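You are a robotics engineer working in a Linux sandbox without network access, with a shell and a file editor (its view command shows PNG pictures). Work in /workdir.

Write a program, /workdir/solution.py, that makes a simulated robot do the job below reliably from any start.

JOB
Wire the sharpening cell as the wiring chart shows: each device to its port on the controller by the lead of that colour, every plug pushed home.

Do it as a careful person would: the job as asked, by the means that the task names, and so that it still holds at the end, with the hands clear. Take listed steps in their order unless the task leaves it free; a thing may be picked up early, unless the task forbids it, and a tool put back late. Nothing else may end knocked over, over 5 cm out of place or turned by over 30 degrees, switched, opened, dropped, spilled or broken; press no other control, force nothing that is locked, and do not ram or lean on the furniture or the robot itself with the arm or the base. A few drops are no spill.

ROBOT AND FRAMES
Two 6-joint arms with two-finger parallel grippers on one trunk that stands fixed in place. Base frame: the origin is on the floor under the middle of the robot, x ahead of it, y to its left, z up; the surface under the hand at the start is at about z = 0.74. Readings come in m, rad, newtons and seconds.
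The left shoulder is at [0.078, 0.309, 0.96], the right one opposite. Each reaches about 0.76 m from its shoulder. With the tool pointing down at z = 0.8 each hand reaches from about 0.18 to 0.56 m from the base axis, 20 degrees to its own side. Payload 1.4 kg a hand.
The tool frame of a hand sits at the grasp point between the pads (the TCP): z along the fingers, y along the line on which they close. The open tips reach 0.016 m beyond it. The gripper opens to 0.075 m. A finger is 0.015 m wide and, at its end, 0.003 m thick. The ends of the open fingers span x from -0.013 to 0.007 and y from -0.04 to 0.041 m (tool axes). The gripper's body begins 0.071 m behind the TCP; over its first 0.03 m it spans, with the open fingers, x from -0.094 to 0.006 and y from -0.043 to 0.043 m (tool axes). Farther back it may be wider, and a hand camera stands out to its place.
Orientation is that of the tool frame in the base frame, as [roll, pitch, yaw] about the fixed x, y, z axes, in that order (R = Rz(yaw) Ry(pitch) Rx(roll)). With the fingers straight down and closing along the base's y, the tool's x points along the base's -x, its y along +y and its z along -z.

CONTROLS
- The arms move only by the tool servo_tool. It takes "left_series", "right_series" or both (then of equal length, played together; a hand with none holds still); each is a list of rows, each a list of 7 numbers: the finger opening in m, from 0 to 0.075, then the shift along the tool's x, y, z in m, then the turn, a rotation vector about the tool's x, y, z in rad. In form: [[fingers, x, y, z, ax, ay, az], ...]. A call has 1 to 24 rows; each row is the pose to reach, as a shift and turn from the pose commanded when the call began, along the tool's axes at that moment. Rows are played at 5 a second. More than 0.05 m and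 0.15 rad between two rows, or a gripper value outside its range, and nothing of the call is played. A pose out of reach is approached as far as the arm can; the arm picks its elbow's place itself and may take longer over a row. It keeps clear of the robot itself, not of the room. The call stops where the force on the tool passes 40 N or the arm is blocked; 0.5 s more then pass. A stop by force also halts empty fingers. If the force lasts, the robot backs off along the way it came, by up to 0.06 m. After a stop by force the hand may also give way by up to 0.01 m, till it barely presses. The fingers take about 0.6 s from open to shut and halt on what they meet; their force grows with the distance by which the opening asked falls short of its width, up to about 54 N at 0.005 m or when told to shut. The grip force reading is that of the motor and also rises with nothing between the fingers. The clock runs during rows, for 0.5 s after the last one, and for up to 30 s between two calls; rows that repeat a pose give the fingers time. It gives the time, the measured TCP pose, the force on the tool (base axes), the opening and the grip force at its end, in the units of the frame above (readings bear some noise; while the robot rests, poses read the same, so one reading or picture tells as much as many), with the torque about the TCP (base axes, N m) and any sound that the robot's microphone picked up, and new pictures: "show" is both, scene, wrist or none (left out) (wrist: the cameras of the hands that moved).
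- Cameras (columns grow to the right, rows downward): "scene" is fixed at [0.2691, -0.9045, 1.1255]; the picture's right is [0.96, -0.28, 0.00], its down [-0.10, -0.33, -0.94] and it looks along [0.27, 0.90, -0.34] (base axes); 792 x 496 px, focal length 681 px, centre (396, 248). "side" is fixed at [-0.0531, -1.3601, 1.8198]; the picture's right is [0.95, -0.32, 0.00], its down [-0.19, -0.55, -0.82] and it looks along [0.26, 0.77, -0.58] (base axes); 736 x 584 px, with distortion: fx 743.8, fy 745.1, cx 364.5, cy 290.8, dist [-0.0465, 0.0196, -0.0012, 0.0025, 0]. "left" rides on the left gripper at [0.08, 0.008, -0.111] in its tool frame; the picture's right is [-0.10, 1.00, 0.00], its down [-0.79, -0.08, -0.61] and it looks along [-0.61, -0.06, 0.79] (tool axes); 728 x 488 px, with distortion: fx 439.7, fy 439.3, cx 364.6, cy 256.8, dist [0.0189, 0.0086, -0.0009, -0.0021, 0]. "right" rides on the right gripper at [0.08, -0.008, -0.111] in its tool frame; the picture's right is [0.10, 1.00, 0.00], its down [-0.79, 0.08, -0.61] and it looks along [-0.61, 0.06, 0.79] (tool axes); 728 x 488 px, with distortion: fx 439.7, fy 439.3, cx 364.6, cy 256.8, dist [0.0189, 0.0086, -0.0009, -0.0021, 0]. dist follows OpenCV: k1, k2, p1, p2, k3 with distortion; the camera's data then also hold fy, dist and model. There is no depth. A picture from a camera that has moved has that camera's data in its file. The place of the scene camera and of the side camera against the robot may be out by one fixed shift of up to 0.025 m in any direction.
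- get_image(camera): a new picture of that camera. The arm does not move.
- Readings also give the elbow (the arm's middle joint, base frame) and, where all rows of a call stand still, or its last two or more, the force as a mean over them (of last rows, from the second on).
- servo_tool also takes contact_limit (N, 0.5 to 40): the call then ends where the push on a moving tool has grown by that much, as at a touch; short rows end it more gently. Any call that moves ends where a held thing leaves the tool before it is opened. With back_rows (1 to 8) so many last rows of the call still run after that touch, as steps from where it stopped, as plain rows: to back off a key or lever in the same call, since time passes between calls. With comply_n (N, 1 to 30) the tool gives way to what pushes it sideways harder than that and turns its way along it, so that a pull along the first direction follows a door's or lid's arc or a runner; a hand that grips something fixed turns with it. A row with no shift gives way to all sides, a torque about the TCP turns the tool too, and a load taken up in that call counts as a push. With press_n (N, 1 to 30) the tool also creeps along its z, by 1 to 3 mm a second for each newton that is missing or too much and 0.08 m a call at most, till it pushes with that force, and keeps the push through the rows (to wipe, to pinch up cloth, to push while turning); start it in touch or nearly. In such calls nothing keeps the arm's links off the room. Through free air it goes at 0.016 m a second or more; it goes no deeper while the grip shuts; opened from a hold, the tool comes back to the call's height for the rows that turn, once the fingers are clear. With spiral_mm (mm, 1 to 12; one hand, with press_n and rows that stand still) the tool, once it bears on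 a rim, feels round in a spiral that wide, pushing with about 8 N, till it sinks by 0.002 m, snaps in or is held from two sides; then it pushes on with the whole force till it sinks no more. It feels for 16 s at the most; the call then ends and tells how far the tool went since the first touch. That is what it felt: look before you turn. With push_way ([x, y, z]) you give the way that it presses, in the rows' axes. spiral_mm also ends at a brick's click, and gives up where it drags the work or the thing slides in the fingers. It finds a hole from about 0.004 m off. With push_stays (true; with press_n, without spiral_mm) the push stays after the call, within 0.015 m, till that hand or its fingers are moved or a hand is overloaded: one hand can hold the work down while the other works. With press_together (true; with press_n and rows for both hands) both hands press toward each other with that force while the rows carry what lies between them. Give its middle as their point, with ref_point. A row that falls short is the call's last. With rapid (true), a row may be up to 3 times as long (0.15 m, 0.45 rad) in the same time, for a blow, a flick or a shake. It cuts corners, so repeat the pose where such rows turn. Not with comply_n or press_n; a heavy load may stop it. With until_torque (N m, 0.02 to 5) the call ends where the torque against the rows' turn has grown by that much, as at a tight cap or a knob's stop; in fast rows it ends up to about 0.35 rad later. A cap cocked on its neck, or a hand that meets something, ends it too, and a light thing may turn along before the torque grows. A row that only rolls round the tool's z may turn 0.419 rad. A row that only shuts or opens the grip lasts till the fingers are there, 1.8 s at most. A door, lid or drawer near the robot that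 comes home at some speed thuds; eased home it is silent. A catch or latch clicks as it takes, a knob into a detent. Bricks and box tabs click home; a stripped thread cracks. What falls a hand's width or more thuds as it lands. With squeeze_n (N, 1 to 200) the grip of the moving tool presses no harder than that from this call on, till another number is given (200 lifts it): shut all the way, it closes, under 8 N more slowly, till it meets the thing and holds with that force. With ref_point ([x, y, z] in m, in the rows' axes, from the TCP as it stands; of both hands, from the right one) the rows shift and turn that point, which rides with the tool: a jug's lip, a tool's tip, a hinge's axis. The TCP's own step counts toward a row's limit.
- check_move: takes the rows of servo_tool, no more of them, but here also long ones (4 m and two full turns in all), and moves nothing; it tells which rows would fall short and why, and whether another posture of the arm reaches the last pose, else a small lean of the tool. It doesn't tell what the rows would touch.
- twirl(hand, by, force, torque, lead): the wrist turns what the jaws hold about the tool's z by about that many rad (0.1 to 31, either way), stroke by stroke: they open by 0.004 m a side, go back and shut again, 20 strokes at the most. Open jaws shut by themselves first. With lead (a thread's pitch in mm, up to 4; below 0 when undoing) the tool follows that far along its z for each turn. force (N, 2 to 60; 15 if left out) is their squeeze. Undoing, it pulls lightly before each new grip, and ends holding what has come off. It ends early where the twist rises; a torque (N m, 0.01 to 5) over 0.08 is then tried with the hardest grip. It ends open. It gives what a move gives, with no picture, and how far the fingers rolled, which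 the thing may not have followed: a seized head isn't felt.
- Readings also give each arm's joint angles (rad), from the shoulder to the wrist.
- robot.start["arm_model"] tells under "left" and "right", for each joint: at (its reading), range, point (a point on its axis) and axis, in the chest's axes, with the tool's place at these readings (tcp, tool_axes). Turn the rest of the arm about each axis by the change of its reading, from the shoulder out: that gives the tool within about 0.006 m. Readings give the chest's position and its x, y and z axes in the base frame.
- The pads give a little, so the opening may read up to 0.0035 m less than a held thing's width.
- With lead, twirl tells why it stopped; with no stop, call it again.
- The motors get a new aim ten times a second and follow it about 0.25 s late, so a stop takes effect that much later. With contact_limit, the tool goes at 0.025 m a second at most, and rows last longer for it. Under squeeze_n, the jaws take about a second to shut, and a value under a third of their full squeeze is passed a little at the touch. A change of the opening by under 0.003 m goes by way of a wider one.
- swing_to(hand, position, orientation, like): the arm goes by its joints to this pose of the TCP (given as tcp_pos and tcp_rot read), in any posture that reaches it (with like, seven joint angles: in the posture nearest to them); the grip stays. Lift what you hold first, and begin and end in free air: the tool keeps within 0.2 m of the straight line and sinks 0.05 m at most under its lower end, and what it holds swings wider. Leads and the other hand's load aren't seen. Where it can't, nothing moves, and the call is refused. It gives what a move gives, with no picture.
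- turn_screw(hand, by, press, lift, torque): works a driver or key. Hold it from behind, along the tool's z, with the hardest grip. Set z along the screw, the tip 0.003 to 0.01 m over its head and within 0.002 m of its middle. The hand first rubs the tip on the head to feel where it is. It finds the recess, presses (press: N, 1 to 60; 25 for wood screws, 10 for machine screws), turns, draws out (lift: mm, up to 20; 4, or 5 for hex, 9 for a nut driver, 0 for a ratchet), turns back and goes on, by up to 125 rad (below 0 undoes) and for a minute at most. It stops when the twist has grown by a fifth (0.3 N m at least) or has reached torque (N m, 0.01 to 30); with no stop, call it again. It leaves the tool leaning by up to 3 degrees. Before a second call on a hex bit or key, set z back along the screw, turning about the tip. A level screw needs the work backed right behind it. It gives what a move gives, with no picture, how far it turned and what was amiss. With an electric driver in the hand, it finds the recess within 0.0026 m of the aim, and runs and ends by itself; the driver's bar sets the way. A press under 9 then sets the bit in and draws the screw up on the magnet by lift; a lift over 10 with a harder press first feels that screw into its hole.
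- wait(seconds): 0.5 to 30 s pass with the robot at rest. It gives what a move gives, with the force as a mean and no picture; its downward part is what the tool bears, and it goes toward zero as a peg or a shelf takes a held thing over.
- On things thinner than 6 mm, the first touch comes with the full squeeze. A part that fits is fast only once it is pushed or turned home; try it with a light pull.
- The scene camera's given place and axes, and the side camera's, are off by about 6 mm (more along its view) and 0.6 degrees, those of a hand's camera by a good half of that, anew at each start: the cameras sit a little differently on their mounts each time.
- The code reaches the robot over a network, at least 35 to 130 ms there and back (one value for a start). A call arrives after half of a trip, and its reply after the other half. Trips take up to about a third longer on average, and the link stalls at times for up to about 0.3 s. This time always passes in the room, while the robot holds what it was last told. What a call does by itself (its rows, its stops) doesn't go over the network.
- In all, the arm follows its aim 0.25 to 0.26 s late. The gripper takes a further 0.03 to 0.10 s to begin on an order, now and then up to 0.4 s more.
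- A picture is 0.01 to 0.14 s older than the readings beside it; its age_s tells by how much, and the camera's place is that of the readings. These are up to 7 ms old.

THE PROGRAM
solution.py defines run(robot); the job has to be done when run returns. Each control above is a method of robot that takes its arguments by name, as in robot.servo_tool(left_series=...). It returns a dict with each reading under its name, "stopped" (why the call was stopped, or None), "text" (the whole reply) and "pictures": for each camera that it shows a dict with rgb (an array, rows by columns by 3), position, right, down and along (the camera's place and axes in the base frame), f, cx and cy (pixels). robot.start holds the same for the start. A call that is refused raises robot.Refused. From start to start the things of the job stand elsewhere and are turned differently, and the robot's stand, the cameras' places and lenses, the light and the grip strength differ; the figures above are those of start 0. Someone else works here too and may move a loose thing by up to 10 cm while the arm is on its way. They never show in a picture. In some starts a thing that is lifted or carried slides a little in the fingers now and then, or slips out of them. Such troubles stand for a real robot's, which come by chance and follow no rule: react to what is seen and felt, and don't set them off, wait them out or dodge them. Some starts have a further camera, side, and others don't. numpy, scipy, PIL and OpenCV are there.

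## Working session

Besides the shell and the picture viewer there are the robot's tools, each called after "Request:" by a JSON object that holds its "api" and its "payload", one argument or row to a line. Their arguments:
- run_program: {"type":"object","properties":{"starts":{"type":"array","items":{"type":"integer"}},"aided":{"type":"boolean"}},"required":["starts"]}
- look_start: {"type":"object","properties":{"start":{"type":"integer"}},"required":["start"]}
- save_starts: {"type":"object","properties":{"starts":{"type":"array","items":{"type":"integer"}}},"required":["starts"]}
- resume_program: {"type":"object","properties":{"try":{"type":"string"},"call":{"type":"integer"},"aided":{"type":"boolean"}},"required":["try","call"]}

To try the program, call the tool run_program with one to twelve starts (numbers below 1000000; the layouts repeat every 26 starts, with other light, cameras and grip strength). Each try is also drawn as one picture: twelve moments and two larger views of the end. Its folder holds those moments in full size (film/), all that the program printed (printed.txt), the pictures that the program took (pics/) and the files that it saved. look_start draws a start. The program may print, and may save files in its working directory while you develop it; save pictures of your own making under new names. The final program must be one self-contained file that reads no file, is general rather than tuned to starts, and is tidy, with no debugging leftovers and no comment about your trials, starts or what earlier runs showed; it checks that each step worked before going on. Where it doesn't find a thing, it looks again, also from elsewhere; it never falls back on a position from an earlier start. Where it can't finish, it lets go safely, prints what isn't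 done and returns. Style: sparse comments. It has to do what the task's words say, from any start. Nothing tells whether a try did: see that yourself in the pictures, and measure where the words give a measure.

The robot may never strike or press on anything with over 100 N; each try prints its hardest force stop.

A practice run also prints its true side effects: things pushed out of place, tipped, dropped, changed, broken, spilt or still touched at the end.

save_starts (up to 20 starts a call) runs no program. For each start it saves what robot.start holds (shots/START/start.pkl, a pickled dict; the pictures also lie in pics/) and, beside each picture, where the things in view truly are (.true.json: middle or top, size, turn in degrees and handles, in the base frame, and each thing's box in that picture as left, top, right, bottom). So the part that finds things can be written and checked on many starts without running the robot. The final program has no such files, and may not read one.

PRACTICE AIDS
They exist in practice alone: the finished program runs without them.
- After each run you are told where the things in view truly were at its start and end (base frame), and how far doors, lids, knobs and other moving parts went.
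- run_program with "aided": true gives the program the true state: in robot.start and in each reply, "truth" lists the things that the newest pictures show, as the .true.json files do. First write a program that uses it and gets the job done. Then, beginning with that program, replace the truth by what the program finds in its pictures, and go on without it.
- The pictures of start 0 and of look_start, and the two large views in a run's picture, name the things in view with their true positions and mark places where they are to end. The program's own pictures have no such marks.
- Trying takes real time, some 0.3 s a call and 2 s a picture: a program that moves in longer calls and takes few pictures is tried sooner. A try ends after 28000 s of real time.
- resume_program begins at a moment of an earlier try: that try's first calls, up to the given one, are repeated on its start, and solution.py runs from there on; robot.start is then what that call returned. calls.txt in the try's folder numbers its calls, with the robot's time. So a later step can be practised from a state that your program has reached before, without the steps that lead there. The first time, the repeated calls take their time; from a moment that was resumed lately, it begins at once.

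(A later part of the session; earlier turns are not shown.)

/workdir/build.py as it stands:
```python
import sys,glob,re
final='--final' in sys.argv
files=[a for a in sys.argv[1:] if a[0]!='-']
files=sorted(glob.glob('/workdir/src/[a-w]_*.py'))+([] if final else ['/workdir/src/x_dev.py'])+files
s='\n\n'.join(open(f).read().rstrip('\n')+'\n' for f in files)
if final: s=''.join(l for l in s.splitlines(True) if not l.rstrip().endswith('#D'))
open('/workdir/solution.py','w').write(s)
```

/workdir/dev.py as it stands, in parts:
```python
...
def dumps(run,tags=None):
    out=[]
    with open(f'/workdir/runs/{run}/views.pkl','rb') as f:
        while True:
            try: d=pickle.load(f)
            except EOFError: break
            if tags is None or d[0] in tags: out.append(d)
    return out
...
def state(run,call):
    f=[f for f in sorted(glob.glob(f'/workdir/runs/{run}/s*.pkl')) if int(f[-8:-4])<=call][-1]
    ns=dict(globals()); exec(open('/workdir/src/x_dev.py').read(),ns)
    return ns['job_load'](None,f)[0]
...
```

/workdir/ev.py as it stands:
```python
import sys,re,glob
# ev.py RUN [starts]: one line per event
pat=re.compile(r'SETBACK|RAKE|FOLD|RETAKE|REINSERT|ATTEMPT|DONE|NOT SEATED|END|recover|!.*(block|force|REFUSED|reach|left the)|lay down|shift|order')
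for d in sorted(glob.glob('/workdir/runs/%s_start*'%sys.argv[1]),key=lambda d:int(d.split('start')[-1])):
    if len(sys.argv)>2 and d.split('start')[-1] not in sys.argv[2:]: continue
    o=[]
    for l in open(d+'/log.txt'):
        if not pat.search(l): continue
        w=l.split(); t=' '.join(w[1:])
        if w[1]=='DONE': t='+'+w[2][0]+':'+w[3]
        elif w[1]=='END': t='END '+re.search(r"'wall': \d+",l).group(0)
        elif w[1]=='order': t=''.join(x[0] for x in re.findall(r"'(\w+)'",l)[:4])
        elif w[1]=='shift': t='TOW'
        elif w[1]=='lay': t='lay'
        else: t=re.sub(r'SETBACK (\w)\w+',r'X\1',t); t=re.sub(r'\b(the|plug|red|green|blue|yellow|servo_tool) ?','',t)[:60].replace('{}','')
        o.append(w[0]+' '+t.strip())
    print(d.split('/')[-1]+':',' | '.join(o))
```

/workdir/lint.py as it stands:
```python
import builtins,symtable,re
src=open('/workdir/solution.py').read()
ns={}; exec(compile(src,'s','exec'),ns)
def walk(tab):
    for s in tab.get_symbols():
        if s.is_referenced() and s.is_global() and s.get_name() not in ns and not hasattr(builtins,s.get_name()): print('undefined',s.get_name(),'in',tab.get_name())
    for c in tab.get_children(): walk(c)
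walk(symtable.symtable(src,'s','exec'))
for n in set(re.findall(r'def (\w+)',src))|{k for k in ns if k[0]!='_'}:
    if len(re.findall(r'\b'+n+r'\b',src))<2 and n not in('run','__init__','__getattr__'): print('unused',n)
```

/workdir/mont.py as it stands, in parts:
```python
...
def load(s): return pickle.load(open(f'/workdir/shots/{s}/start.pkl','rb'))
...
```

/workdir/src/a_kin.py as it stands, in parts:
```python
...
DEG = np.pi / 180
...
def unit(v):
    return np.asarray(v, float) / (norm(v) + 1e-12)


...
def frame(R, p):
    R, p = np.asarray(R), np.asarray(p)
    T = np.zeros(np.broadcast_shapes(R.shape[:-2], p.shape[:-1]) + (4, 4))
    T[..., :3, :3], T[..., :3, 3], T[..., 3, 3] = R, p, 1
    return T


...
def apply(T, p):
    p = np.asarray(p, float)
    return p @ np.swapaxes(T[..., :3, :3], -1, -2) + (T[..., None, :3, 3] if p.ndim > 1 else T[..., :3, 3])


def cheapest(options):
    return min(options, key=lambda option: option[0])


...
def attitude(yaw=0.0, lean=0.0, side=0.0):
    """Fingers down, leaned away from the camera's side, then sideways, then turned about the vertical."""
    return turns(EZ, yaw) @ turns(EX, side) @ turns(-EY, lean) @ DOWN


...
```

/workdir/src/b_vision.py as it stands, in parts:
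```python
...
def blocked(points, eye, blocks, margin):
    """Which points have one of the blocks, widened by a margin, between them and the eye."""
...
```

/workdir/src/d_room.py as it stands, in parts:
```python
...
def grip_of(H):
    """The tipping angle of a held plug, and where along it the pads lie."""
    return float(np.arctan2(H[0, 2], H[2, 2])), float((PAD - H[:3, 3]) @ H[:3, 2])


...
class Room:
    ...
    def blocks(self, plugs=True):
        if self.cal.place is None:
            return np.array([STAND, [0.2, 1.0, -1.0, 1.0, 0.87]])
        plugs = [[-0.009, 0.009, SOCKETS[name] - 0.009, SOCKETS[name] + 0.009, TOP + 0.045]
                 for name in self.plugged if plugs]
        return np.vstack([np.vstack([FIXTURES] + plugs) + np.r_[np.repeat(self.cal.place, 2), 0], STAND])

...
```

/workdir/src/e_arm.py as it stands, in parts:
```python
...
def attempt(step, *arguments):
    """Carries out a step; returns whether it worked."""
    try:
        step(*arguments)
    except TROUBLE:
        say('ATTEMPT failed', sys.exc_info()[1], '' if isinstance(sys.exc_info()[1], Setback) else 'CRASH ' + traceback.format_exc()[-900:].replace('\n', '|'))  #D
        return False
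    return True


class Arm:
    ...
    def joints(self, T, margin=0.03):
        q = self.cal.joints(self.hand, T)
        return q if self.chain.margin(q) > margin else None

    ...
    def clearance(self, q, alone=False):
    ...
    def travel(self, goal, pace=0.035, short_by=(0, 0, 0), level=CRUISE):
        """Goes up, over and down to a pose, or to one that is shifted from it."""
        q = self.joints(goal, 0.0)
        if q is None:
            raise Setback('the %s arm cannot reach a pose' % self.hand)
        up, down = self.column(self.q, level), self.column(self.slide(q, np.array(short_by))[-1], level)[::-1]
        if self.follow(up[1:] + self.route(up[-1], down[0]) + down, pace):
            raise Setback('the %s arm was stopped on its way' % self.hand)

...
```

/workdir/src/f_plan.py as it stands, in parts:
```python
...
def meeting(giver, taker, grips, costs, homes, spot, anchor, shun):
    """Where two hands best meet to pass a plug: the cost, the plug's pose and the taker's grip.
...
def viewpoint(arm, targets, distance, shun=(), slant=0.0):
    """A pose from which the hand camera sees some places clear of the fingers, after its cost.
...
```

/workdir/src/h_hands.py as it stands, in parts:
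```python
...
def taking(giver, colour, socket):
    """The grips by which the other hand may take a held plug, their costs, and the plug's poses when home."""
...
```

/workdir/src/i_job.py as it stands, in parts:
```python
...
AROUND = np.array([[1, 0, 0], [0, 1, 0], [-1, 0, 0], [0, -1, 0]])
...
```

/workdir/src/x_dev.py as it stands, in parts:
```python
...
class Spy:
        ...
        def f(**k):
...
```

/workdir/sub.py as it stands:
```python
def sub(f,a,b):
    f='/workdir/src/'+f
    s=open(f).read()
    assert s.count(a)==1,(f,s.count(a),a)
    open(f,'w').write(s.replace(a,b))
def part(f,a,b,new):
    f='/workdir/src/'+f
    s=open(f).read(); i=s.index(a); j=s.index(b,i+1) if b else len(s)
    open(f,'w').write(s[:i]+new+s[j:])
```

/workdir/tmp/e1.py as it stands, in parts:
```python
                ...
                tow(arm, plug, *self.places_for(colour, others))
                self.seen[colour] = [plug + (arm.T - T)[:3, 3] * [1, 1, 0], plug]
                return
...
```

```bash
cd /workdir && sed -i -E "s#(sub|part)\('src/#\1('#" tmp/e1.py && sed -i "s#self.seen\[colour\] = \[plug + (arm.T - T)\[:3, 3\] \* \[1, 1, 0\], plug\]#self.seen[colour] = [plug + (arm.T - T)[:3, 3] * [1, 1, 0], *self.seen[colour][1:], plug]#" tmp/e1.py && PYTHONPATH=$PYTHONPATH:. python3 tmp/e1.py && python3 build.py && python3 lint.py | grep -v "in top"; grep -n "\.force" src/*.py; cat > tmp/r6.py <<'E'
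from dev import *
# meetings replanned for the cases that met the other arm, and for ordinary ones
import re
for run,call,colour,sock in (('039_start46',540,'blue','camera'),('039_start56',142,'green','lamp'),('037_start33',773,'red','relay'),('039_start41',617,'red','relay')):
    job=state(run,call); v=[d[3][0] for d in dumps(run,('hand',)) if d[3][0]['call']==call][0]
    S=pickle.load(open([f for f in sorted(glob.glob(f'runs/{run}/s*.pkl')) if int(f[-8:-4])<=call][-1],'rb'))['kw']
    A={a.hand:a for a in job.arms}; gv=A[v['hand']]; tk=gv.other; gv.q=v['q']; gv.plug=H=v['mount']@v['fitted']
    t=time.time(); cost,P,G=meeting(gv,tk,*taking(gv,S['colour'],S['socket']),S['spot'],S['anchor'],[])
    print(run,S['socket'],cost,P[:3,3],P[:3,2],np.degrees(grip_of(G)[0]),time.time()-t)
# park poses stay clear
for run in ('039_start38','039_start41','039_start45','039_start56','039_start61'):
    job=state(run,100)
    for a in job.arms: a.q=a.joints(frame(attitude(0, 25 * DEG), [0.3, 0.36 * a.side, 1.04])); a.opening=.075
    print(job.cal.place,[a.clearance(a.q[None]) for a in job.arms])
E
PYTHONPATH=$PYTHONPATH:. python3 tmp/r6.py
```

```text
unused NUM
unused LOG
unused job_load
039_start46 camera 3.6347214064770657 [0.408 0.171 0.951] [-0.679  0.699 -0.224] -105.00000000000001 1.4022045135498047
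039_start56 lamp 3.4425187742750567 [ 0.339 -0.19   0.937] [-0.833 -0.551 -0.054] -105.00000000000001 3.599871873855591
037_start33 relay 2.0533364905375007 [ 0.403 -0.243  0.965] [-0.999 -0.038 -0.027] -119.99999999999999 4.3746726512908936
039_start41 relay 3.54896658796274 [ 0.356 -0.244  0.968] [-0.989  0.086 -0.123] -119.99999999999999 5.785565376281738
[ 0.394 -0.131] [array([0.048]), array([0.101])]
[ 0.35  -0.033] [array([0.101]), array([0.1])]
[ 0.397 -0.03 ] [array([0.101]), array([0.1])]
[ 0.294 -0.082] [array([0.101]), array([0.1])]
[ 0.401 -0.03 ] [array([0.101]), array([0.1])]
```

```bash
cd /workdir && cat > tmp/r7.py <<'E'
from dev import *
job=state('039_start46',900); centre=job.seen['red'][0]; shun=[]
for k in range(6):
    o=[(*viewpoint(a,centre+np.vstack([0.08*AROUND,0.01*AROUND]),0.3,shun,min(k,1)*.5),a) for a in job.arms]
    c,T,a=cheapest(o); cam=apply(T,job.cal.mounts[a.hand][:3,3]); shun.append(unit(centre-cam))
    print(a.hand,round(c,2),cam,blocked(centre[None],cam,job.room.blocks(),0.002))
E
PYTHONPATH=$PYTHONPATH:. python3 tmp/r7.py; cp -r src old/src_040; df -h /workdir | tail -1
```

```text
right 2.48 [ 0.454 -0.163  1.035] [False]
left 1.99 [0.508 0.18  0.947] [False]
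right 2.23 [ 0.443 -0.499  0.996] [False]
right 2.66 [ 0.402 -0.332  1.035] [False]
left 3.67 [ 0.193 -0.08   0.964] [ True]
right 3.85 [ 0.504 -0.378  1.035] [False]
/dev/vda        252G  7.0G   75G   9% /
```

Request:
{"api": "run_program", "payload": {
  "starts": [65,67,68,70,72,48,49,50,51,52,53,54],
  "aided": true
}}

```text
start 65: the program ran to its end; ended at 1625 s after 1112 calls; force stops 0; side effects: none; picture: runs/040_start65/film.png
truly, at the start (base frame, m): blue lead middle [0.613, 0.422, 0.742]; blue plug middle [0.491, 0.445, 0.745], turned -67.0 degrees; blue plug middle [0.547, 0.317, 0.745], turned -67.0 degrees; yellow lead middle [0.695, 0.134, 0.744]; yellow plug middle [0.573, 0.142, 0.746], turned -60.0 degrees; yellow plug middle [0.642, 0.021, 0.746], turned -60.0 degrees; green lead middle [0.663, -0.015, 0.743]; green plug middle [0.57, 0.071, 0.746], turned -99.0 degrees; green plug middle [0.548, -0.068, 0.746], turned -99.0 degrees; red lead middle [0.639, -0.295, 0.743]; red plug middle [0.543, -0.217, 0.746], turned -95.0 degrees; red plug middle [0.531, -0.357, 0.746], turned -95.0 degrees
truly, at the end (base frame, m): blue lead middle [0.429, 0.229, 0.822]; blue plug middle [0.405, 0.125, 0.785], turned -178.0 degrees; blue plug middle [0.405, 0.34, 0.784], turned 0.0 degrees; yellow lead middle [0.436, 0.089, 0.803]; yellow plug middle [0.405, 0.22, 0.782], turned 80.0 degrees; yellow plug middle [0.405, -0.001, 0.782], turned -131.0 degrees; green lead middle [0.434, -0.06, 0.804]; green plug middle [0.405, 0.041, 0.782], turned -51.0 degrees; green plug middle [0.405, -0.18, 0.782], turned 90.0 degrees; red lead middle [0.452, -0.206, 0.799]; red plug middle [0.405, -0.3, 0.784], turned 180.0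 degrees; red plug middle [0.405, -0.085, 0.784], turned -150.0 degrees
truly, parts that move: door lever turns from 0 (shut) to 40 (open) degrees: -0 at the start, -0 to -0 on the way, -0 at the end
All four leads are plugged in.

start 67: the program ran to its end; ended at 3104 s after 1954 calls; force stops 2, the hardest at 44 N; side effects: none; picture: runs/040_start67/film.png
truly, at the start (base frame, m): blue lead middle [0.713, 0.139, 0.744]; blue plug middle [0.616, 0.217, 0.745], turned -94.0 degrees; blue plug middle [0.606, 0.077, 0.745], turned -94.0 degrees; yellow lead middle [0.625, 0.077, 0.744]; yellow plug middle [0.511, 0.13, 0.746], turned -81.0 degrees; yellow plug middle [0.533, -0.008, 0.746], turned -80.0 degrees; green lead middle [0.622, -0.024, 0.743]; green plug middle [0.537, 0.069, 0.746], turned -104.0 degrees; green plug middle [0.503, -0.067, 0.746], turned -104.0 degrees; red lead middle [0.722, -0.336, 0.743]; red plug middle [0.638, -0.242, 0.746], turned -103.0 degrees; red plug middle [0.606, -0.378, 0.746], turned -103.0 degrees
truly, at the end (base frame, m): blue lead middle [0.358, 0.177, 0.812]; blue plug middle [0.355, 0.29, 0.784], turned -179.0 degrees; blue plug middle [0.354, 0.075, 0.784], turned -178.0 degrees; yellow lead middle [0.386, 0.038, 0.821]; yellow plug middle [0.355, 0.17, 0.782], turned 50.0 degrees; yellow plug middle [0.355, -0.051, 0.782], turned -149.0 degrees; green lead middle [0.261, 0.017, 0.729]; green plug middle [0.243, 0.018, 0.55], turned 31.0 degrees; green plug middle [0.355, -0.009, 0.782], turned -115.0 degrees; red lead middle [0.378, -0.218, 0.814]; red plug middle [0.355, -0.135, 0.784], turned -20.0 degrees; red plug middle [0.355, -0.35, 0.784], turned 0.0 degrees
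truly, parts that move: door lever turns from 0 (shut) to 40 (open) degrees: -0 at the start, -0 to -0 on the way, -0 at the end
Not done: the green lead is not plugged into socket "lamp".

start 68: the program ran to its end; ended at 1364 s after 896 calls; force stops 0; side effects: none; picture: runs/040_start68/film.png
truly, at the start (base frame, m): blue lead middle [0.667, 0.379, 0.742]; blue plug middle [0.561, 0.444, 0.745], turned -87.0 degrees; blue plug middle [0.568, 0.304, 0.745], turned -87.0 degrees; yellow lead middle [0.652, 0.138, 0.743]; yellow plug middle [0.529, 0.163, 0.746], turned -67.0 degrees; yellow plug middle [0.582, 0.033, 0.746], turned -66.0 degrees; green lead middle [0.659, 0.083, 0.744]; green plug middle [0.535, 0.091, 0.746], turned -61.0 degrees; green plug middle [0.603, -0.031, 0.746], turned -58.0 degrees; red lead middle [0.656, -0.147, 0.743]; red plug middle [0.535, -0.12, 0.746], turned -69.0 degrees; red plug middle [0.587, -0.25, 0.746], turned -69.0 degrees
truly, at the end (base frame, m): blue lead middle [0.441, 0.237, 0.861]; blue plug middle [0.405, 0.34, 0.784], turned 1.0 degrees; blue plug middle [0.405, 0.125, 0.784], turned -179.0 degrees; yellow lead middle [0.441, 0.115, 0.81]; yellow plug middle [0.405, 0.22, 0.782], turned 180.0 degrees; yellow plug middle [0.405, -0.001, 0.782], turned -158.0 degrees; green lead middle [0.45, -0.056, 0.823]; green plug middle [0.405, 0.041, 0.782], turned -51.0 degrees; green plug middle [0.405, -0.18, 0.782], turned 0.0 degrees; red lead middle [0.36, -0.211, 0.828]; red plug middle [0.405, -0.3, 0.784], turned 90.0 degrees; red plug middle [0.404, -0.085, 0.784], turned -111.0 degrees
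truly, parts that move: door lever turns from 0 (shut) to 40 (open) degrees: -0 at the start, -0 to -0 on the way, -0 at the end
All four leads are plugged in.

start 70: the program ran to its end; ended at 1347 s after 929 calls; force stops 0; side effects: none; picture: runs/040_start70/film.png
truly, at the start (base frame, m): blue lead middle [0.647, 0.319, 0.742]; blue plug middle [0.556, 0.403, 0.745], turned -99.0 degrees; blue plug middle [0.535, 0.265, 0.745], turned -99.0 degrees; yellow lead middle [0.705, 0.058, 0.744]; yellow plug middle [0.646, 0.116, 0.746], turned -113.0 degrees; yellow plug middle [0.59, -0.012, 0.746], turned -113.0 degrees; green lead middle [0.68, -0.183, 0.743]; green plug middle [0.634, -0.066, 0.746], turned -125.0 degrees; green plug middle [0.554, -0.18, 0.746], turned -125.0 degrees; red lead middle [0.69, -0.35, 0.743]; red plug middle [0.605, -0.26, 0.746], turned -103.0 degrees; red plug middle [0.574, -0.396, 0.746], turned -103.0 degrees
truly, at the end (base frame, m): blue lead middle [0.378, 0.174, 0.786]; blue plug middle [0.405, 0.29, 0.784], turned 0.0 degrees; blue plug middle [0.405, 0.075, 0.784], turned -179.0 degrees; yellow lead middle [0.446, 0.073, 0.841]; yellow plug middle [0.405, 0.17, 0.782], turned -150.0 degrees; yellow plug middle [0.405, -0.051, 0.782], turned -168.0 degrees; green lead middle [0.418, -0.134, 0.803]; green plug middle [0.405, -0.23, 0.782], turned -89.0 degrees; green plug middle [0.405, -0.009, 0.782], turned -143.0 degrees; red lead middle [0.389, -0.273, 0.805]; red plug middle [0.405, -0.35, 0.784], turned -180.0 degrees; red plug middle [0.405, -0.136, 0.784], turned -100.0 degrees
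truly, parts that move: door lever turns from 0 (shut) to 40 (open) degrees: -0 at the start, -0 to -0 on the way, -0 at the end
All four leads are plugged in.

start 72: the program ran to its end; ended at 2924 s after 2038 calls; force stops 2, the hardest at 40 N; side effects: none; picture: runs/040_start72/film.png
truly, at the start (base frame, m): blue lead middle [0.689, 0.32, 0.742]; blue plug middle [0.611, 0.417, 0.745], turned -107.0 degrees; blue plug middle [0.57, 0.284, 0.745], turned -107.0 degrees; yellow lead middle [0.694, 0.078, 0.743]; yellow plug middle [0.57, 0.084, 0.746], turned -61.0 degrees; yellow plug middle [0.638, -0.038, 0.746], turned -61.0 degrees; green lead middle [0.708, -0.07, 0.744]; green plug middle [0.599, 0.015, 0.746], turned -67.0 degrees; green plug middle [0.653, -0.114, 0.746], turned -67.0 degrees; red lead middle [0.653, -0.328, 0.743]; red plug middle [0.562, -0.244, 0.746], turned -98.0 degrees; red plug middle [0.542, -0.382, 0.746], turned -98.0 degrees
truly, at the end (base frame, m): blue lead middle [0.424, 0.245, 0.804]; blue plug middle [0.404, 0.125, 0.785], turned -178.0 degrees; blue plug middle [0.404, 0.339, 0.785], turned 180.0 degrees; yellow lead middle [0.387, 0.122, 0.787]; yellow plug middle [0.405, -0.001, 0.782], turned -38.0 degrees; yellow plug middle [0.405, 0.22, 0.782], turned 2.0 degrees; green lead middle [0.42, -0.086, 0.796]; green plug middle [0.405, 0.041, 0.782], turned 93.0 degrees; green plug middle [0.405, -0.18, 0.782], turned 71.0 degrees; red lead middle [0.431, -0.201, 0.837]; red plug middle [0.405, -0.085, 0.784], turned -70.0 degrees; red plug middle [0.405, -0.3, 0.784], turned -90.0 degrees; door lever middle [0.139, 0.672, 1.021], turned to -0.0 degrees (shut 0.0, open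 40.0)
truly, parts that move: door lever turns from 0 (shut) to 40 (open) degrees: -0 at the start, -0 to -0 on the way, -0 at the end
All four leads are plugged in.

start 48: the program ran to its end; ended at 1832 s after 1221 calls; force stops 0; side effects: none; picture: runs/040_start48/film.png
truly, at the start (base frame, m): blue lead middle [0.677, 0.4, 0.742]; blue plug middle [0.558, 0.435, 0.745], turned -72.0 degrees; blue plug middle [0.601, 0.302, 0.745], turned -72.0 degrees; yellow lead middle [0.638, 0.211, 0.743]; yellow plug middle [0.532, 0.28, 0.746], turned -89.0 degrees; yellow plug middle [0.533, 0.14, 0.746], turned -89.0 degrees; green lead middle [0.633, -0.049, 0.743]; green plug middle [0.534, 0.029, 0.746], turned -94.0 degrees; green plug middle [0.523, -0.111, 0.746], turned -94.0 degrees; red lead middle [0.656, -0.275, 0.743]; red plug middle [0.56, -0.196, 0.746], turned -95.0 degrees; red plug middle [0.548, -0.336, 0.746], turned -95.0 degrees; door lever middle [0.139, 0.672, 1.021], turned to -0.0 degrees (shut 0.0, open 40.0)
truly, at the end (base frame, m): blue lead middle [0.403, 0.243, 0.802]; blue plug middle [0.405, 0.339, 0.784], turned 180.0 degrees; blue plug middle [0.404, 0.125, 0.785], turned 180.0 degrees; yellow lead middle [0.442, 0.104, 0.8]; yellow plug middle [0.405, 0.22, 0.782], turned -90.0 degrees; yellow plug middle [0.405, -0.001, 0.782], turned -158.0 degrees; green lead middle [0.436, -0.056, 0.8]; green plug middle [0.405, 0.041, 0.782], turned -51.0 degrees; green plug middle [0.405, -0.18, 0.782], turned 90.0 degrees; red lead middle [0.419, -0.202, 0.831]; red plug middle [0.405, -0.3, 0.784], turned -170.0 degrees; red plug middle [0.404, -0.086, 0.784], turned -111.0 degrees; door lever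 middle [0.139, 0.672, 1.021], turned to -0.0 degrees (shut 0.0, open 40.0)
truly, parts that move: door lever turns from 0 (shut) to 40 (open) degrees: -0 at the start, -0 to -0 on the way, -0 at the end
All four leads are plugged in.

start 49: the program ran to its end; ended at 1852 s after 1202 calls; force stops 0; side effects: none; picture: runs/040_start49/film.png
truly, at the start (base frame, m): blue lead middle [0.688, 0.207, 0.742]; blue plug middle [0.587, 0.279, 0.745], turned -91.0 degrees; blue plug middle [0.584, 0.139, 0.745], turned -91.0 degrees; yellow lead middle [0.564, -0.114, 0.743]; yellow plug middle [0.462, -0.04, 0.746], turned -92.0 degrees; yellow plug middle [0.457, -0.18, 0.746], turned -92.0 degrees; green lead middle [0.691, -0.059, 0.745]; green plug middle [0.561, -0.023, 0.746], turned -63.0 degrees; green plug middle [0.625, -0.148, 0.746], turned -63.0 degrees; red lead middle [0.642, -0.372, 0.743]; red plug middle [0.531, -0.316, 0.746], turned -82.0 degrees; red plug middle [0.549, -0.455, 0.746], turned -82.0 degrees
truly, at the end (base frame, m): blue lead middle [0.382, 0.126, 0.812]; blue plug middle [0.355, 0.241, 0.784], turned 0.0 degrees; blue plug middle [0.355, 0.025, 0.784], turned -178.0 degrees; yellow lead middle [0.396, 0.003, 0.812]; yellow plug middle [0.355, 0.12, 0.782], turned 91.0 degrees; yellow plug middle [0.355, -0.101, 0.782], turned -177.0 degrees; green lead middle [0.403, -0.168, 0.837]; green plug middle [0.355, -0.059, 0.782], turned -12.0 degrees; green plug middle [0.355, -0.28, 0.782], turned -41.0 degrees; red lead middle [0.387, -0.282, 0.84]; red plug middle [0.355, -0.185, 0.784], turned -41.0 degrees; red plug middle [0.355, -0.4, 0.784], turned -31.0 degrees; door lever middle [0.089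, 0.572, 1.021], turned to -0.0 degrees (shut 0.0, open 40.0)
truly, parts that move: door lever turns from 0 (shut) to 40 (open) degrees: -0 at the start, -0 to -0 on the way, -0 at the end
Not done: the blue lead is not plugged into socket "camera".
Not done: the red lead is not plugged into socket "relay".

start 50: the program ran to its end; ended at 1743 s after 1213 calls; force stops 0; side effects: none; picture: runs/040_start50/film.png
truly, at the start (base frame, m): blue lead middle [0.709, 0.313, 0.742]; blue plug middle [0.617, 0.396, 0.745], turned -98.0 degrees; blue plug middle [0.598, 0.257, 0.745], turned -98.0 degrees; yellow lead middle [0.69, 0.06, 0.744]; yellow plug middle [0.572, 0.068, 0.746], turned -65.0 degrees; yellow plug middle [0.631, -0.059, 0.746], turned -65.0 degrees; green lead middle [0.689, -0.077, 0.743]; green plug middle [0.585, -0.001, 0.746], turned -89.0 degrees; green plug middle [0.587, -0.141, 0.746], turned -89.0 degrees; red lead middle [0.667, -0.204, 0.743]; red plug middle [0.535, -0.181, 0.746], turned -58.0 degrees; red plug middle [0.608, -0.301, 0.746], turned -58.0 degrees
truly, at the end (base frame, m): blue lead middle [0.455, 0.216, 0.833]; blue plug middle [0.405, 0.34, 0.784], turned 0.0 degrees; blue plug middle [0.405, 0.125, 0.784], turned -178.0 degrees; yellow lead middle [0.452, 0.111, 0.814]; yellow plug middle [0.405, 0.22, 0.782], turned 178.0 degrees; yellow plug middle [0.405, -0.001, 0.782], turned -127.0 degrees; green lead middle [0.446, -0.07, 0.812]; green plug middle [0.405, 0.041, 0.782], turned -10.0 degrees; green plug middle [0.405, -0.18, 0.782], turned 11.0 degrees; red lead middle [0.449, -0.199, 0.809]; red plug middle [0.405, -0.3, 0.784], turned -179.0 degrees; red plug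 middle [0.405, -0.085, 0.784], turned -101.0 degrees
truly, parts that move: door lever turns from 0 (shut) to 40 (open) degrees: -0 at the start, -0 to -0 on the way, -0 at the end
All four leads are plugged in.

start 51: the program ran to its end; ended at 1300 s after 861 calls; force stops 0; side effects: none; picture: runs/040_start51/film.png
truly, at the start (base frame, m): blue lead middle [0.692, 0.326, 0.742]; blue plug middle [0.569, 0.342, 0.745], turned -63.0 degrees; blue plug middle [0.633, 0.217, 0.745], turned -63.0 degrees; yellow lead middle [0.689, 0.094, 0.743]; yellow plug middle [0.618, 0.166, 0.746], turned -111.0 degrees; yellow plug middle [0.569, 0.035, 0.746], turned -111.0 degrees; green lead middle [0.651, -0.038, 0.744]; green plug middle [0.616, 0.092, 0.746], turned -124.0 degrees; green plug middle [0.537, -0.024, 0.746], turned -124.0 degrees; red lead middle [0.736, -0.186, 0.744]; red plug middle [0.635, -0.094, 0.746], turned -69.0 degrees; red plug middle [0.686, -0.224, 0.746], turned -69.0 degrees
truly, at the end (base frame, m): blue lead middle [0.455, 0.24, 0.837]; blue plug middle [0.405, 0.34, 0.784], turned 0.0 degrees; blue plug middle [0.405, 0.125, 0.784], turned -179.0 degrees; yellow lead middle [0.444, 0.107, 0.84]; yellow plug middle [0.405, 0.22, 0.782], turned -100.0 degrees; yellow plug middle [0.405, -0.001, 0.782], turned -171.0 degrees; green lead middle [0.426, -0.069, 0.82]; green plug middle [0.405, -0.18, 0.782], turned 92.0 degrees; green plug middle [0.405, 0.041, 0.782], turned 179.0 degrees; red lead middle [0.437, -0.211, 0.842]; red plug middle [0.405, -0.085, 0.784], turned -20.0 degrees; red plug middle [0.405, -0.3, 0.784], turned -90.0 degrees; door lever middle [0.139, 0.672, 1.021], turned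 to -0.0 degrees (shut 0.0, open 40.0)
truly, parts that move: door lever turns from 0 (shut) to 40 (open) degrees: -0 at the start, -0 to -0 on the way, -0 at the end
All four leads are plugged in.

start 52: the program ran to its end; ended at 26 s after 24 calls; force stops 0; side effects: none; picture: runs/040_start52/film.png
truly, at the start (base frame, m): blue lead middle [0.611, 0.245, 0.742]; blue plug middle [0.493, 0.282, 0.745], turned -73.0 degrees; blue plug middle [0.534, 0.148, 0.745], turned -73.0 degrees; yellow lead middle [0.556, 0.051, 0.743]; yellow plug middle [0.448, 0.116, 0.746], turned -87.0 degrees; yellow plug middle [0.455, -0.023, 0.746], turned -87.0 degrees; green lead middle [0.557, -0.129, 0.743]; green plug middle [0.448, -0.066, 0.746], turned -86.0 degrees; green plug middle [0.457, -0.206, 0.746], turned -86.0 degrees; red lead middle [0.613, -0.397, 0.743]; red plug middle [0.544, -0.294, 0.746], turned -112.0 degrees; red plug middle [0.492, -0.424, 0.746], turned -112.0 degrees; door lever middle [0.039, 0.572, 1.021], turned to -0.0 degrees (shut 0.0, open 40.0)
truly, at the end (base frame, m): blue lead middle [0.611, 0.245, 0.742]; blue plug middle [0.493, 0.282, 0.745], turned -73.0 degrees; blue plug middle [0.534, 0.148, 0.745], turned -73.0 degrees; yellow lead middle [0.556, 0.051, 0.743]; yellow plug middle [0.448, 0.116, 0.746], turned -87.0 degrees; yellow plug middle [0.455, -0.023, 0.746], turned -87.0 degrees; green lead middle [0.557, -0.129, 0.743]; green plug middle [0.448, -0.066, 0.746], turned -86.0 degrees; green plug middle [0.457, -0.206, 0.746], turned -86.0 degrees; red lead middle [0.613, -0.397, 0.743]; red plug middle [0.544, -0.294, 0.746], turned -112.0 degrees; red plug middle [0.492, -0.424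, 0.746], turned -112.0 degrees; door lever middle [0.039, 0.572, 1.021], turned to -0.0 degrees (shut 0.0, open 40.0)
truly, parts that move: door lever turns from 0 (shut) to 40 (open) degrees: -0 at the start, -0 to -0 on the way, -0 at the end
Stopped early: the controller was not found.
Not done: the green lead is not plugged into socket "2".
Not done: the green lead is not plugged into socket "lamp".
Not done: the yellow lead is not plugged into socket "3".
Not done: the yellow lead is not plugged into socket "sensor".
Not done: the blue lead is not plugged into socket "CAM".
Not done: the blue lead is not plugged into socket "camera".
Not done: the red lead is not plugged into socket "MOTOR".
Not done: the red lead is not plugged into socket "relay".

start 53: the program ran to its end; ended at 2811 s after 1843 calls; force stops 2, the hardest at 41 N; side effects: none; picture: runs/040_start53/film.png
truly, at the start (base frame, m): blue lead middle [0.682, 0.117, 0.743]; blue plug middle [0.593, 0.228, 0.745], turned -115.0 degrees; blue plug middle [0.588, 0.09, 0.746], turned -126.0 degrees; yellow lead middle [0.647, -0.003, 0.744]; yellow plug middle [0.525, 0.009, 0.746], turned -66.0 degrees; yellow plug middle [0.58, -0.111, 0.746], turned -60.0 degrees; green lead middle [0.71, -0.16, 0.744]; green plug middle [0.66, -0.027, 0.746], turned -124.0 degrees; green plug middle [0.599, -0.166, 0.746], turned -117.0 degrees; red lead middle [0.664, -0.338, 0.743]; red plug middle [0.557, -0.276, 0.746], turned -86.0 degrees; red plug middle [0.567, -0.416, 0.746], turned -86.0 degrees
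truly, at the end (base frame, m): blue lead middle [0.416, 0.171, 0.806]; blue plug middle [0.403, 0.076, 0.785], turned -179.0 degrees; blue plug middle [0.405, 0.29, 0.784], turned 0.0 degrees; yellow lead middle [0.445, 0.067, 0.802]; yellow plug middle [0.405, -0.051, 0.782], turned -5.0 degrees; yellow plug middle [0.405, 0.17, 0.782], turned -17.0 degrees; green lead middle [0.388, -0.101, 0.836]; green plug middle [0.405, -0.23, 0.782], turned -180.0 degrees; green plug middle [0.405, -0.009, 0.782], turned 89.0 degrees; red lead middle [0.44, -0.248, 0.809]; red plug middle [0.405, -0.135, 0.784], turned -30.0 degrees; red plug middle [0.405, -0.35, 0.784], turned -90.0 degrees; door lever middle [0.139, 0.622, 1.021], turned to -0.0 degrees (shut 0.0, open 40.0)
truly, parts that move: door lever turns from 0 (shut) to 40 (open) degrees: -0 at the start, -0 to -0 on the way, -0 at the end; door turns from 0 (shut) to 100 (open) degrees: 0 at the start, 0 to 0 on the way, 0 at the end; socket switch turns from -7 (shut) to 7 (open) degrees: -7 at the start, -7 to -7 on the way, -7 at the end; second socket switch turns from -7 (shut) to 7 (open) degrees: 7 at the start, 7 to 7 on the way, 7 at the end
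All four leads are plugged in.

start 54: the program ran to its end; ended at 2591 s after 1871 calls; force stops 0; side effects: none; picture: runs/040_start54/film.png
truly, at the start (base frame, m): blue lead middle [0.664, 0.201, 0.742]; blue plug middle [0.601, 0.308, 0.745], turned -116.0 degrees; blue plug middle [0.541, 0.182, 0.745], turned -116.0 degrees; yellow lead middle [0.703, 0.088, 0.745]; yellow plug middle [0.606, 0.106, 0.746], turned -79.0 degrees; yellow plug middle [0.634, -0.031, 0.746], turned -79.0 degrees; green lead middle [0.706, -0.072, 0.743]; green plug middle [0.604, 0.018, 0.746], turned -80.0 degrees; green plug middle [0.629, -0.12, 0.746], turned -80.0 degrees; red lead middle [0.711, -0.227, 0.743]; red plug middle [0.581, -0.181, 0.746], turned -60.0 degrees; red plug middle [0.651, -0.302, 0.746], turned -60.0 degrees
truly, at the end (base frame, m): blue lead middle [0.441, 0.224, 0.834]; blue plug middle [0.405, 0.34, 0.784], turned -180.0 degrees; blue plug middle [0.405, 0.125, 0.784], turned -178.0 degrees; yellow lead middle [0.438, 0.091, 0.802]; yellow plug middle [0.405, 0.22, 0.782], turned 21.0 degrees; yellow plug middle [0.405, -0.001, 0.782], turned -138.0 degrees; green lead middle [0.397, -0.065, 0.806]; green plug middle [0.405, 0.041, 0.782], turned -32.0 degrees; green plug middle [0.405, -0.18, 0.782], turned 51.0 degrees; red lead middle [0.45, -0.199, 0.817]; red plug middle [0.405, -0.085, 0.784], turned -21.0 degrees; red plug middle [0.405, -0.3, 0.784], turned -90.0 degrees; door lever middle [0.139, 0.672, 1.021], turned to -0.0 degrees (shut 0.0, open 40.0)
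truly, parts that move: door lever turns from 0 (shut) to 40 (open) degrees: -0 at the start, -0 to -0 on the way, -0 at the end
Not done: the yellow lead is not plugged into socket "sensor".
Not done: the blue lead is not plugged into socket "camera".
```

```bash
cd /workdir; python3 ev.py 040 | sed -E 's/ \| [0-9]+ \+[a-z]:[A-Za-z0-9]+/ +/g' | sed -E 's/ATTEMPT failed/AF/g; s/was stopped on its way/stopped/g' | cut -c1-1700
```

```text
040_start48: 35 gybr + + + + + | 495 Xb is out of reach | 509 TOW + + | 788 RETAKE hands did not meet to pass + | 859 NOT SEATED camera | 867 NOT SEATED CAM | 898 Xb hands cannot pass | 898 lay + | 1067 RETAKE hands did not meet to pass + | 1148 NOT SEATED camera + | 1221 END 'wall': 2823
040_start49: 35 gybr + + + | 334 Xy fingers do not get down to | 348 TOW + + + + + | 807 AF right arm stopped | 813 ! None {'left hand out of reach': 'row 13 (row 13: arm would | 815 AF left arm stopped | 818 ! None {'left hand out of reach': 'row 7 (row 7: arm would m | 820 AF left arm stopped | 824 NOT SEATED relay + | 889 AF right arm stopped | 895 ! None {'left hand out of reach': 'row 13 (row 13: arm would | 897 AF left arm stopped | 900 ! None {'left hand out of reach': 'row 7 (row 7: arm would m | 902 AF left arm stopped | 906 NOT SEATED relay + | 968 NOT SEATED camera | 971 AF right arm stopped | 977 ! None {'left hand out of reach': 'row 13 (row 13: arm would | 979 AF left arm stopped | 982 ! None {'left hand out of reach': 'row 7 (row 7: arm would m | 984 AF left arm stopped | 988 NOT SEATED relay + | 1099 NOT SEATED camera | 1102 AF right arm stopped | 1106 ! None {'left hand out of reach': "row 3 (row 3: arm would m | 1108 AF left arm stopped + | 1172 ! None {'left hand out of reach': "row 14 (row 14: arm would | 1174 AF left arm stopped |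 1182 AF right arm stopped | 1188 ! None {'left hand out of reach': 'row 13 (row 13: arm would | 1190 AF left arm stopped | 1193 ! None {'left hand out of reach': 'row 7 (row 7: arm would m | 1195 AF left arm stopped | 1199 NOT SEATED relay | 1202 END 'wall': 2781
040_start50: 35 ygbr + | 126 Xy lies badly for hands | 141 TOW | 154 AF fingers did not catch cable | 154 TOW | 169 AF fingers did not catch cable | 169 Xy cable is out of reach + + + | 629 AF did not go into CAM + + + | 886 Xr lies badly for hands | 901 TOW | 913 AF fingers did not catch cable | 913 TOW | 922 AF fingers did not catch cable | 922 Xr cable is out of reach | 951 Xr hands cannot pass | 951 lay | 971 TOW + | 1093 AF right arm stopped | 1100 NOT SEATED camera + | 1213 END 'wall': 2823
040_start51: 35 brgy + | 125 Xb lies badly for hands | 140 TOW | 237 AF is held badly for its socket | 245 RETAKE left arm cannot reach a pose + + + + + + + | 861 END 'wall': 1847
040_start52: 12 AF right arm cannot reach a pose | 12 ! REFUSED 0.08220000000000001 is not a number from 0 to 0.07 | 14 ! REFUSED 0.08220000000000001 is not a number from 0 to 0.07 | 16 ! REFUSED 0.08220000000000001 is not a number from 0 to 0.07 | 18 AF right arm stopped | 21 END 'wall': 30
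040_start53: 35 gryb + + | 253 ! stopped in row 3 (left hand): arm was blocked; commanded p + | 263 ! stopped in row 9 (left hand): force on tool passed its lim | 265 AF left arm stopped | 269 ! stopped in row 8 (left hand): force on tool passed its lim | 271 AF left arm stopped + | 379 NOT SEATED 2 | 388 NOT SEATED lamp + + + | 742 Xb another cable is caught with | 777 Xb another cable is caught with | 805 Xb fingers do not get down to | 820 TOW | 832 AF fingers did not catch cable | 832 TOW | 860 Xb is no longer where it was + + | 1097 NOT SEATED camera | 1134 Xg no loose is in sight | 1154 TOW | 1200 Xg no loose is in sight | 1220 TOW | 1267 Xg no loose is in sight | 1287 TOW | 1297 ! stopped in row 5 (right hand): arm was blocked (hand on so | 1299 Xg right arm stopped | 1317 NOT SEATED 2 | 1332 Xg is no longer where it was | 1364 Xg fingers do not get down to | 1377 TOW | 1422 RETAKE hands did not meet to pass + + + | 1696 NOT SEATED camera + | 1843 END 'wall': 4289
040_start54: 35 ygbr + + | 357 AF did not go into 2 | 465 AF did not go into 2 | 564 AF did not go into 2 | 566 Xg does not go into 2 | 566 lay + | 834 AF did not go into lamp + + + | 1148 RETAKE hands did not meet to pass + + | 1314 NOT SEATED camera + | 1475 NOT SEATED camera | 1475 NOT SEATED sensor | 1480 AF right arm stopped + | 1621 RETAKE hands did not meet to pass + | 1741 NOT SEATED camera + | 1861 NOT SEATED camera | 1861 NOT SEATED sensor | 1871 END 'wall': 4314
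040_start65: 35 ygbr + + + + + | 477 Xb is out of reach | 490 TOW | 502 AF fingers did not catch cable | 502 TOW | 514 AF fingers did not catch cable | 514 Xb cable is out of reach | 645 AF did not go into camera + + | 822 Xr lies badly for hands | 838 TOW | 854 AF fingers did not catch cable | 854 TOW | 864 AF fingers did not catch cable | 864 Xr cable is out of reach | 882 Xr lies badly for hands | 897 TOW | 939 Xr another cable is caught with + | 1019 AF right arm stopped | 1035 NOT SEATED MOTOR + | 1098 AF right arm stopped | 1112 END 'wall': 2241
040_start67: 35 bygr + + + + + | 511 ! stopped in row 3 (left hand): arm was blocked; commanded p | 536 ! stopped in row 3 (left hand): arm was blocked; commanded p + + | 660 ! stopped in row 10 (left hand): arm was blocked; commanded | 662 AF left arm stopped | 663 ! REFUSED swing_to it found no way re; nothing moved | 664 AF right arm stopped | 736 RETAKE hands did not meet to pass + | 798 ! REFUSED swing_to it found no way re; nothing moved | 799 AF right arm stopped | 808 NOT SEATED camera | 815 ! None {'left hand out of reach': "row 14 (row 14: arm would | 817 AF left arm stopped | 821 NOT SEATED CAM | 821 NOT SEATED 2 | 823 ! None {'left hand out of reach': 'row 8 (row 8: arm would m | 825 AF left arm stopped | 828 ! None {'left hand out of reach': 'row 16 (row 16: arm would | 830 AF left arm stopped | 833 ! None {'left hand out of reach': 'row 7 (row 7: arm would m | 835 AF left arm stopped | 837 NOT SEATED lamp + | 908 ! None {'left hand out of reach': "row 2 (row 2: arm would m | 909 ! REFUSED swing_to it found no way re; nothing moved | 910 AF left arm stopped + | 1013 ! REFUSED swing_to it found no way re; nothing moved | 1014 AF right arm stopped | 1023 NOT SEATED camera | 1066 ! stopped in row 4 (right hand): force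 on tool passed its li | 1082 RAKE (-0.288 0.958 0.000) -4.50 0.045 + | 1153 AF right arm stopped | 1192 Xg no loose is in sight | 1212 Xg cable is not in sight | 1239 Xg no loose is in sight | 1259 Xg cable is not in sight | 1286 Xg no loose is in sight | 1306 TOW | 1306 TOW | 1306 Xg cable is out of reach | 1326 Xg cable is not in sight | 1333 AF right arm stopped + | 1447 ! REFUSED swing_to it found no way re; nothing moved | 1448 AF right arm st
040_start68: 35 gybr + + + + + | 475 Xb left arm cannot reach a pose | 485 Xb lies badly for hands | 499 TOW + + | 712 RETAKE has shifted in fingers | 713 Xr hands cannot pass | 713 lay + | 807 NOT SEATED camera + | 896 END 'wall': 1913
040_start70: 35 gybr + | 151 RETAKE left arm cannot reach a pose + + | 410 ! stopped in row 3 (right hand): arm was blocked; commanded + + | 571 Xb hands cannot pass | 571 lay + + | 818 RETAKE has shifted in fingers + | 911 ! None {'left hand out of reach': 'row 9 (row 9: arm would m | 913 AF left arm stopped | 929 END 'wall': 1956
040_start72: 35 ygbr + + + | 316 ! stopped in row 2 (left hand): arm was blocked; commanded p | 318 RETAKE left arm stopped | 343 ! stopped in row 16 (left hand): arm was blocked; commanded | 345 AF left arm stopped | 377 ! stopped in row 3 (left hand): arm was blocked; commanded p + | 463 RAKE (-0.846 0.533 0.000) -4.49 0.045 + + + | 710 Xr right arm cannot reach a pose | 719 Xr lies badly for hands | 734 TOW | 744 AF fingers did not catch cable | 744 TOW | 755 AF fingers did not catch cable | 755 Xr cable is out of reach | 771 TOW | 780 AF fingers did not catch cable | 780 TOW | 792 AF fingers did not catch cable | 792 Xr cable is out of reach + | 906 NOT SEATED camera | 913 NOT SEATED 2 | 920 NOT SEATED lamp | 920 NOT SEATED relay | 961 Xg fingers do not get down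 to | 976 TOW | 1001 Xg is no longer where it was + + | 1190 RETAKE hands did not meet to pass + | 1324 NOT SEATED camera | 1356 ! stopped in row 5 (right hand): force on tool passed its li | 1375 ! stopped in row 1 (right hand): force on tool passed its li | 1385 AF something holds back | 1386 Xr is not between fingers | 1386 lay | 1406 NOT SEATED MOTOR + + + | 1705 NOT SEATED camera | 1733 Xb is no longer where it was | 1743 Xb is no longer where it was | 1766 Xb is not between fingers | 1778 TOW | 1944 AF did not go into camera + | 2038 END 'wall': 4687
```

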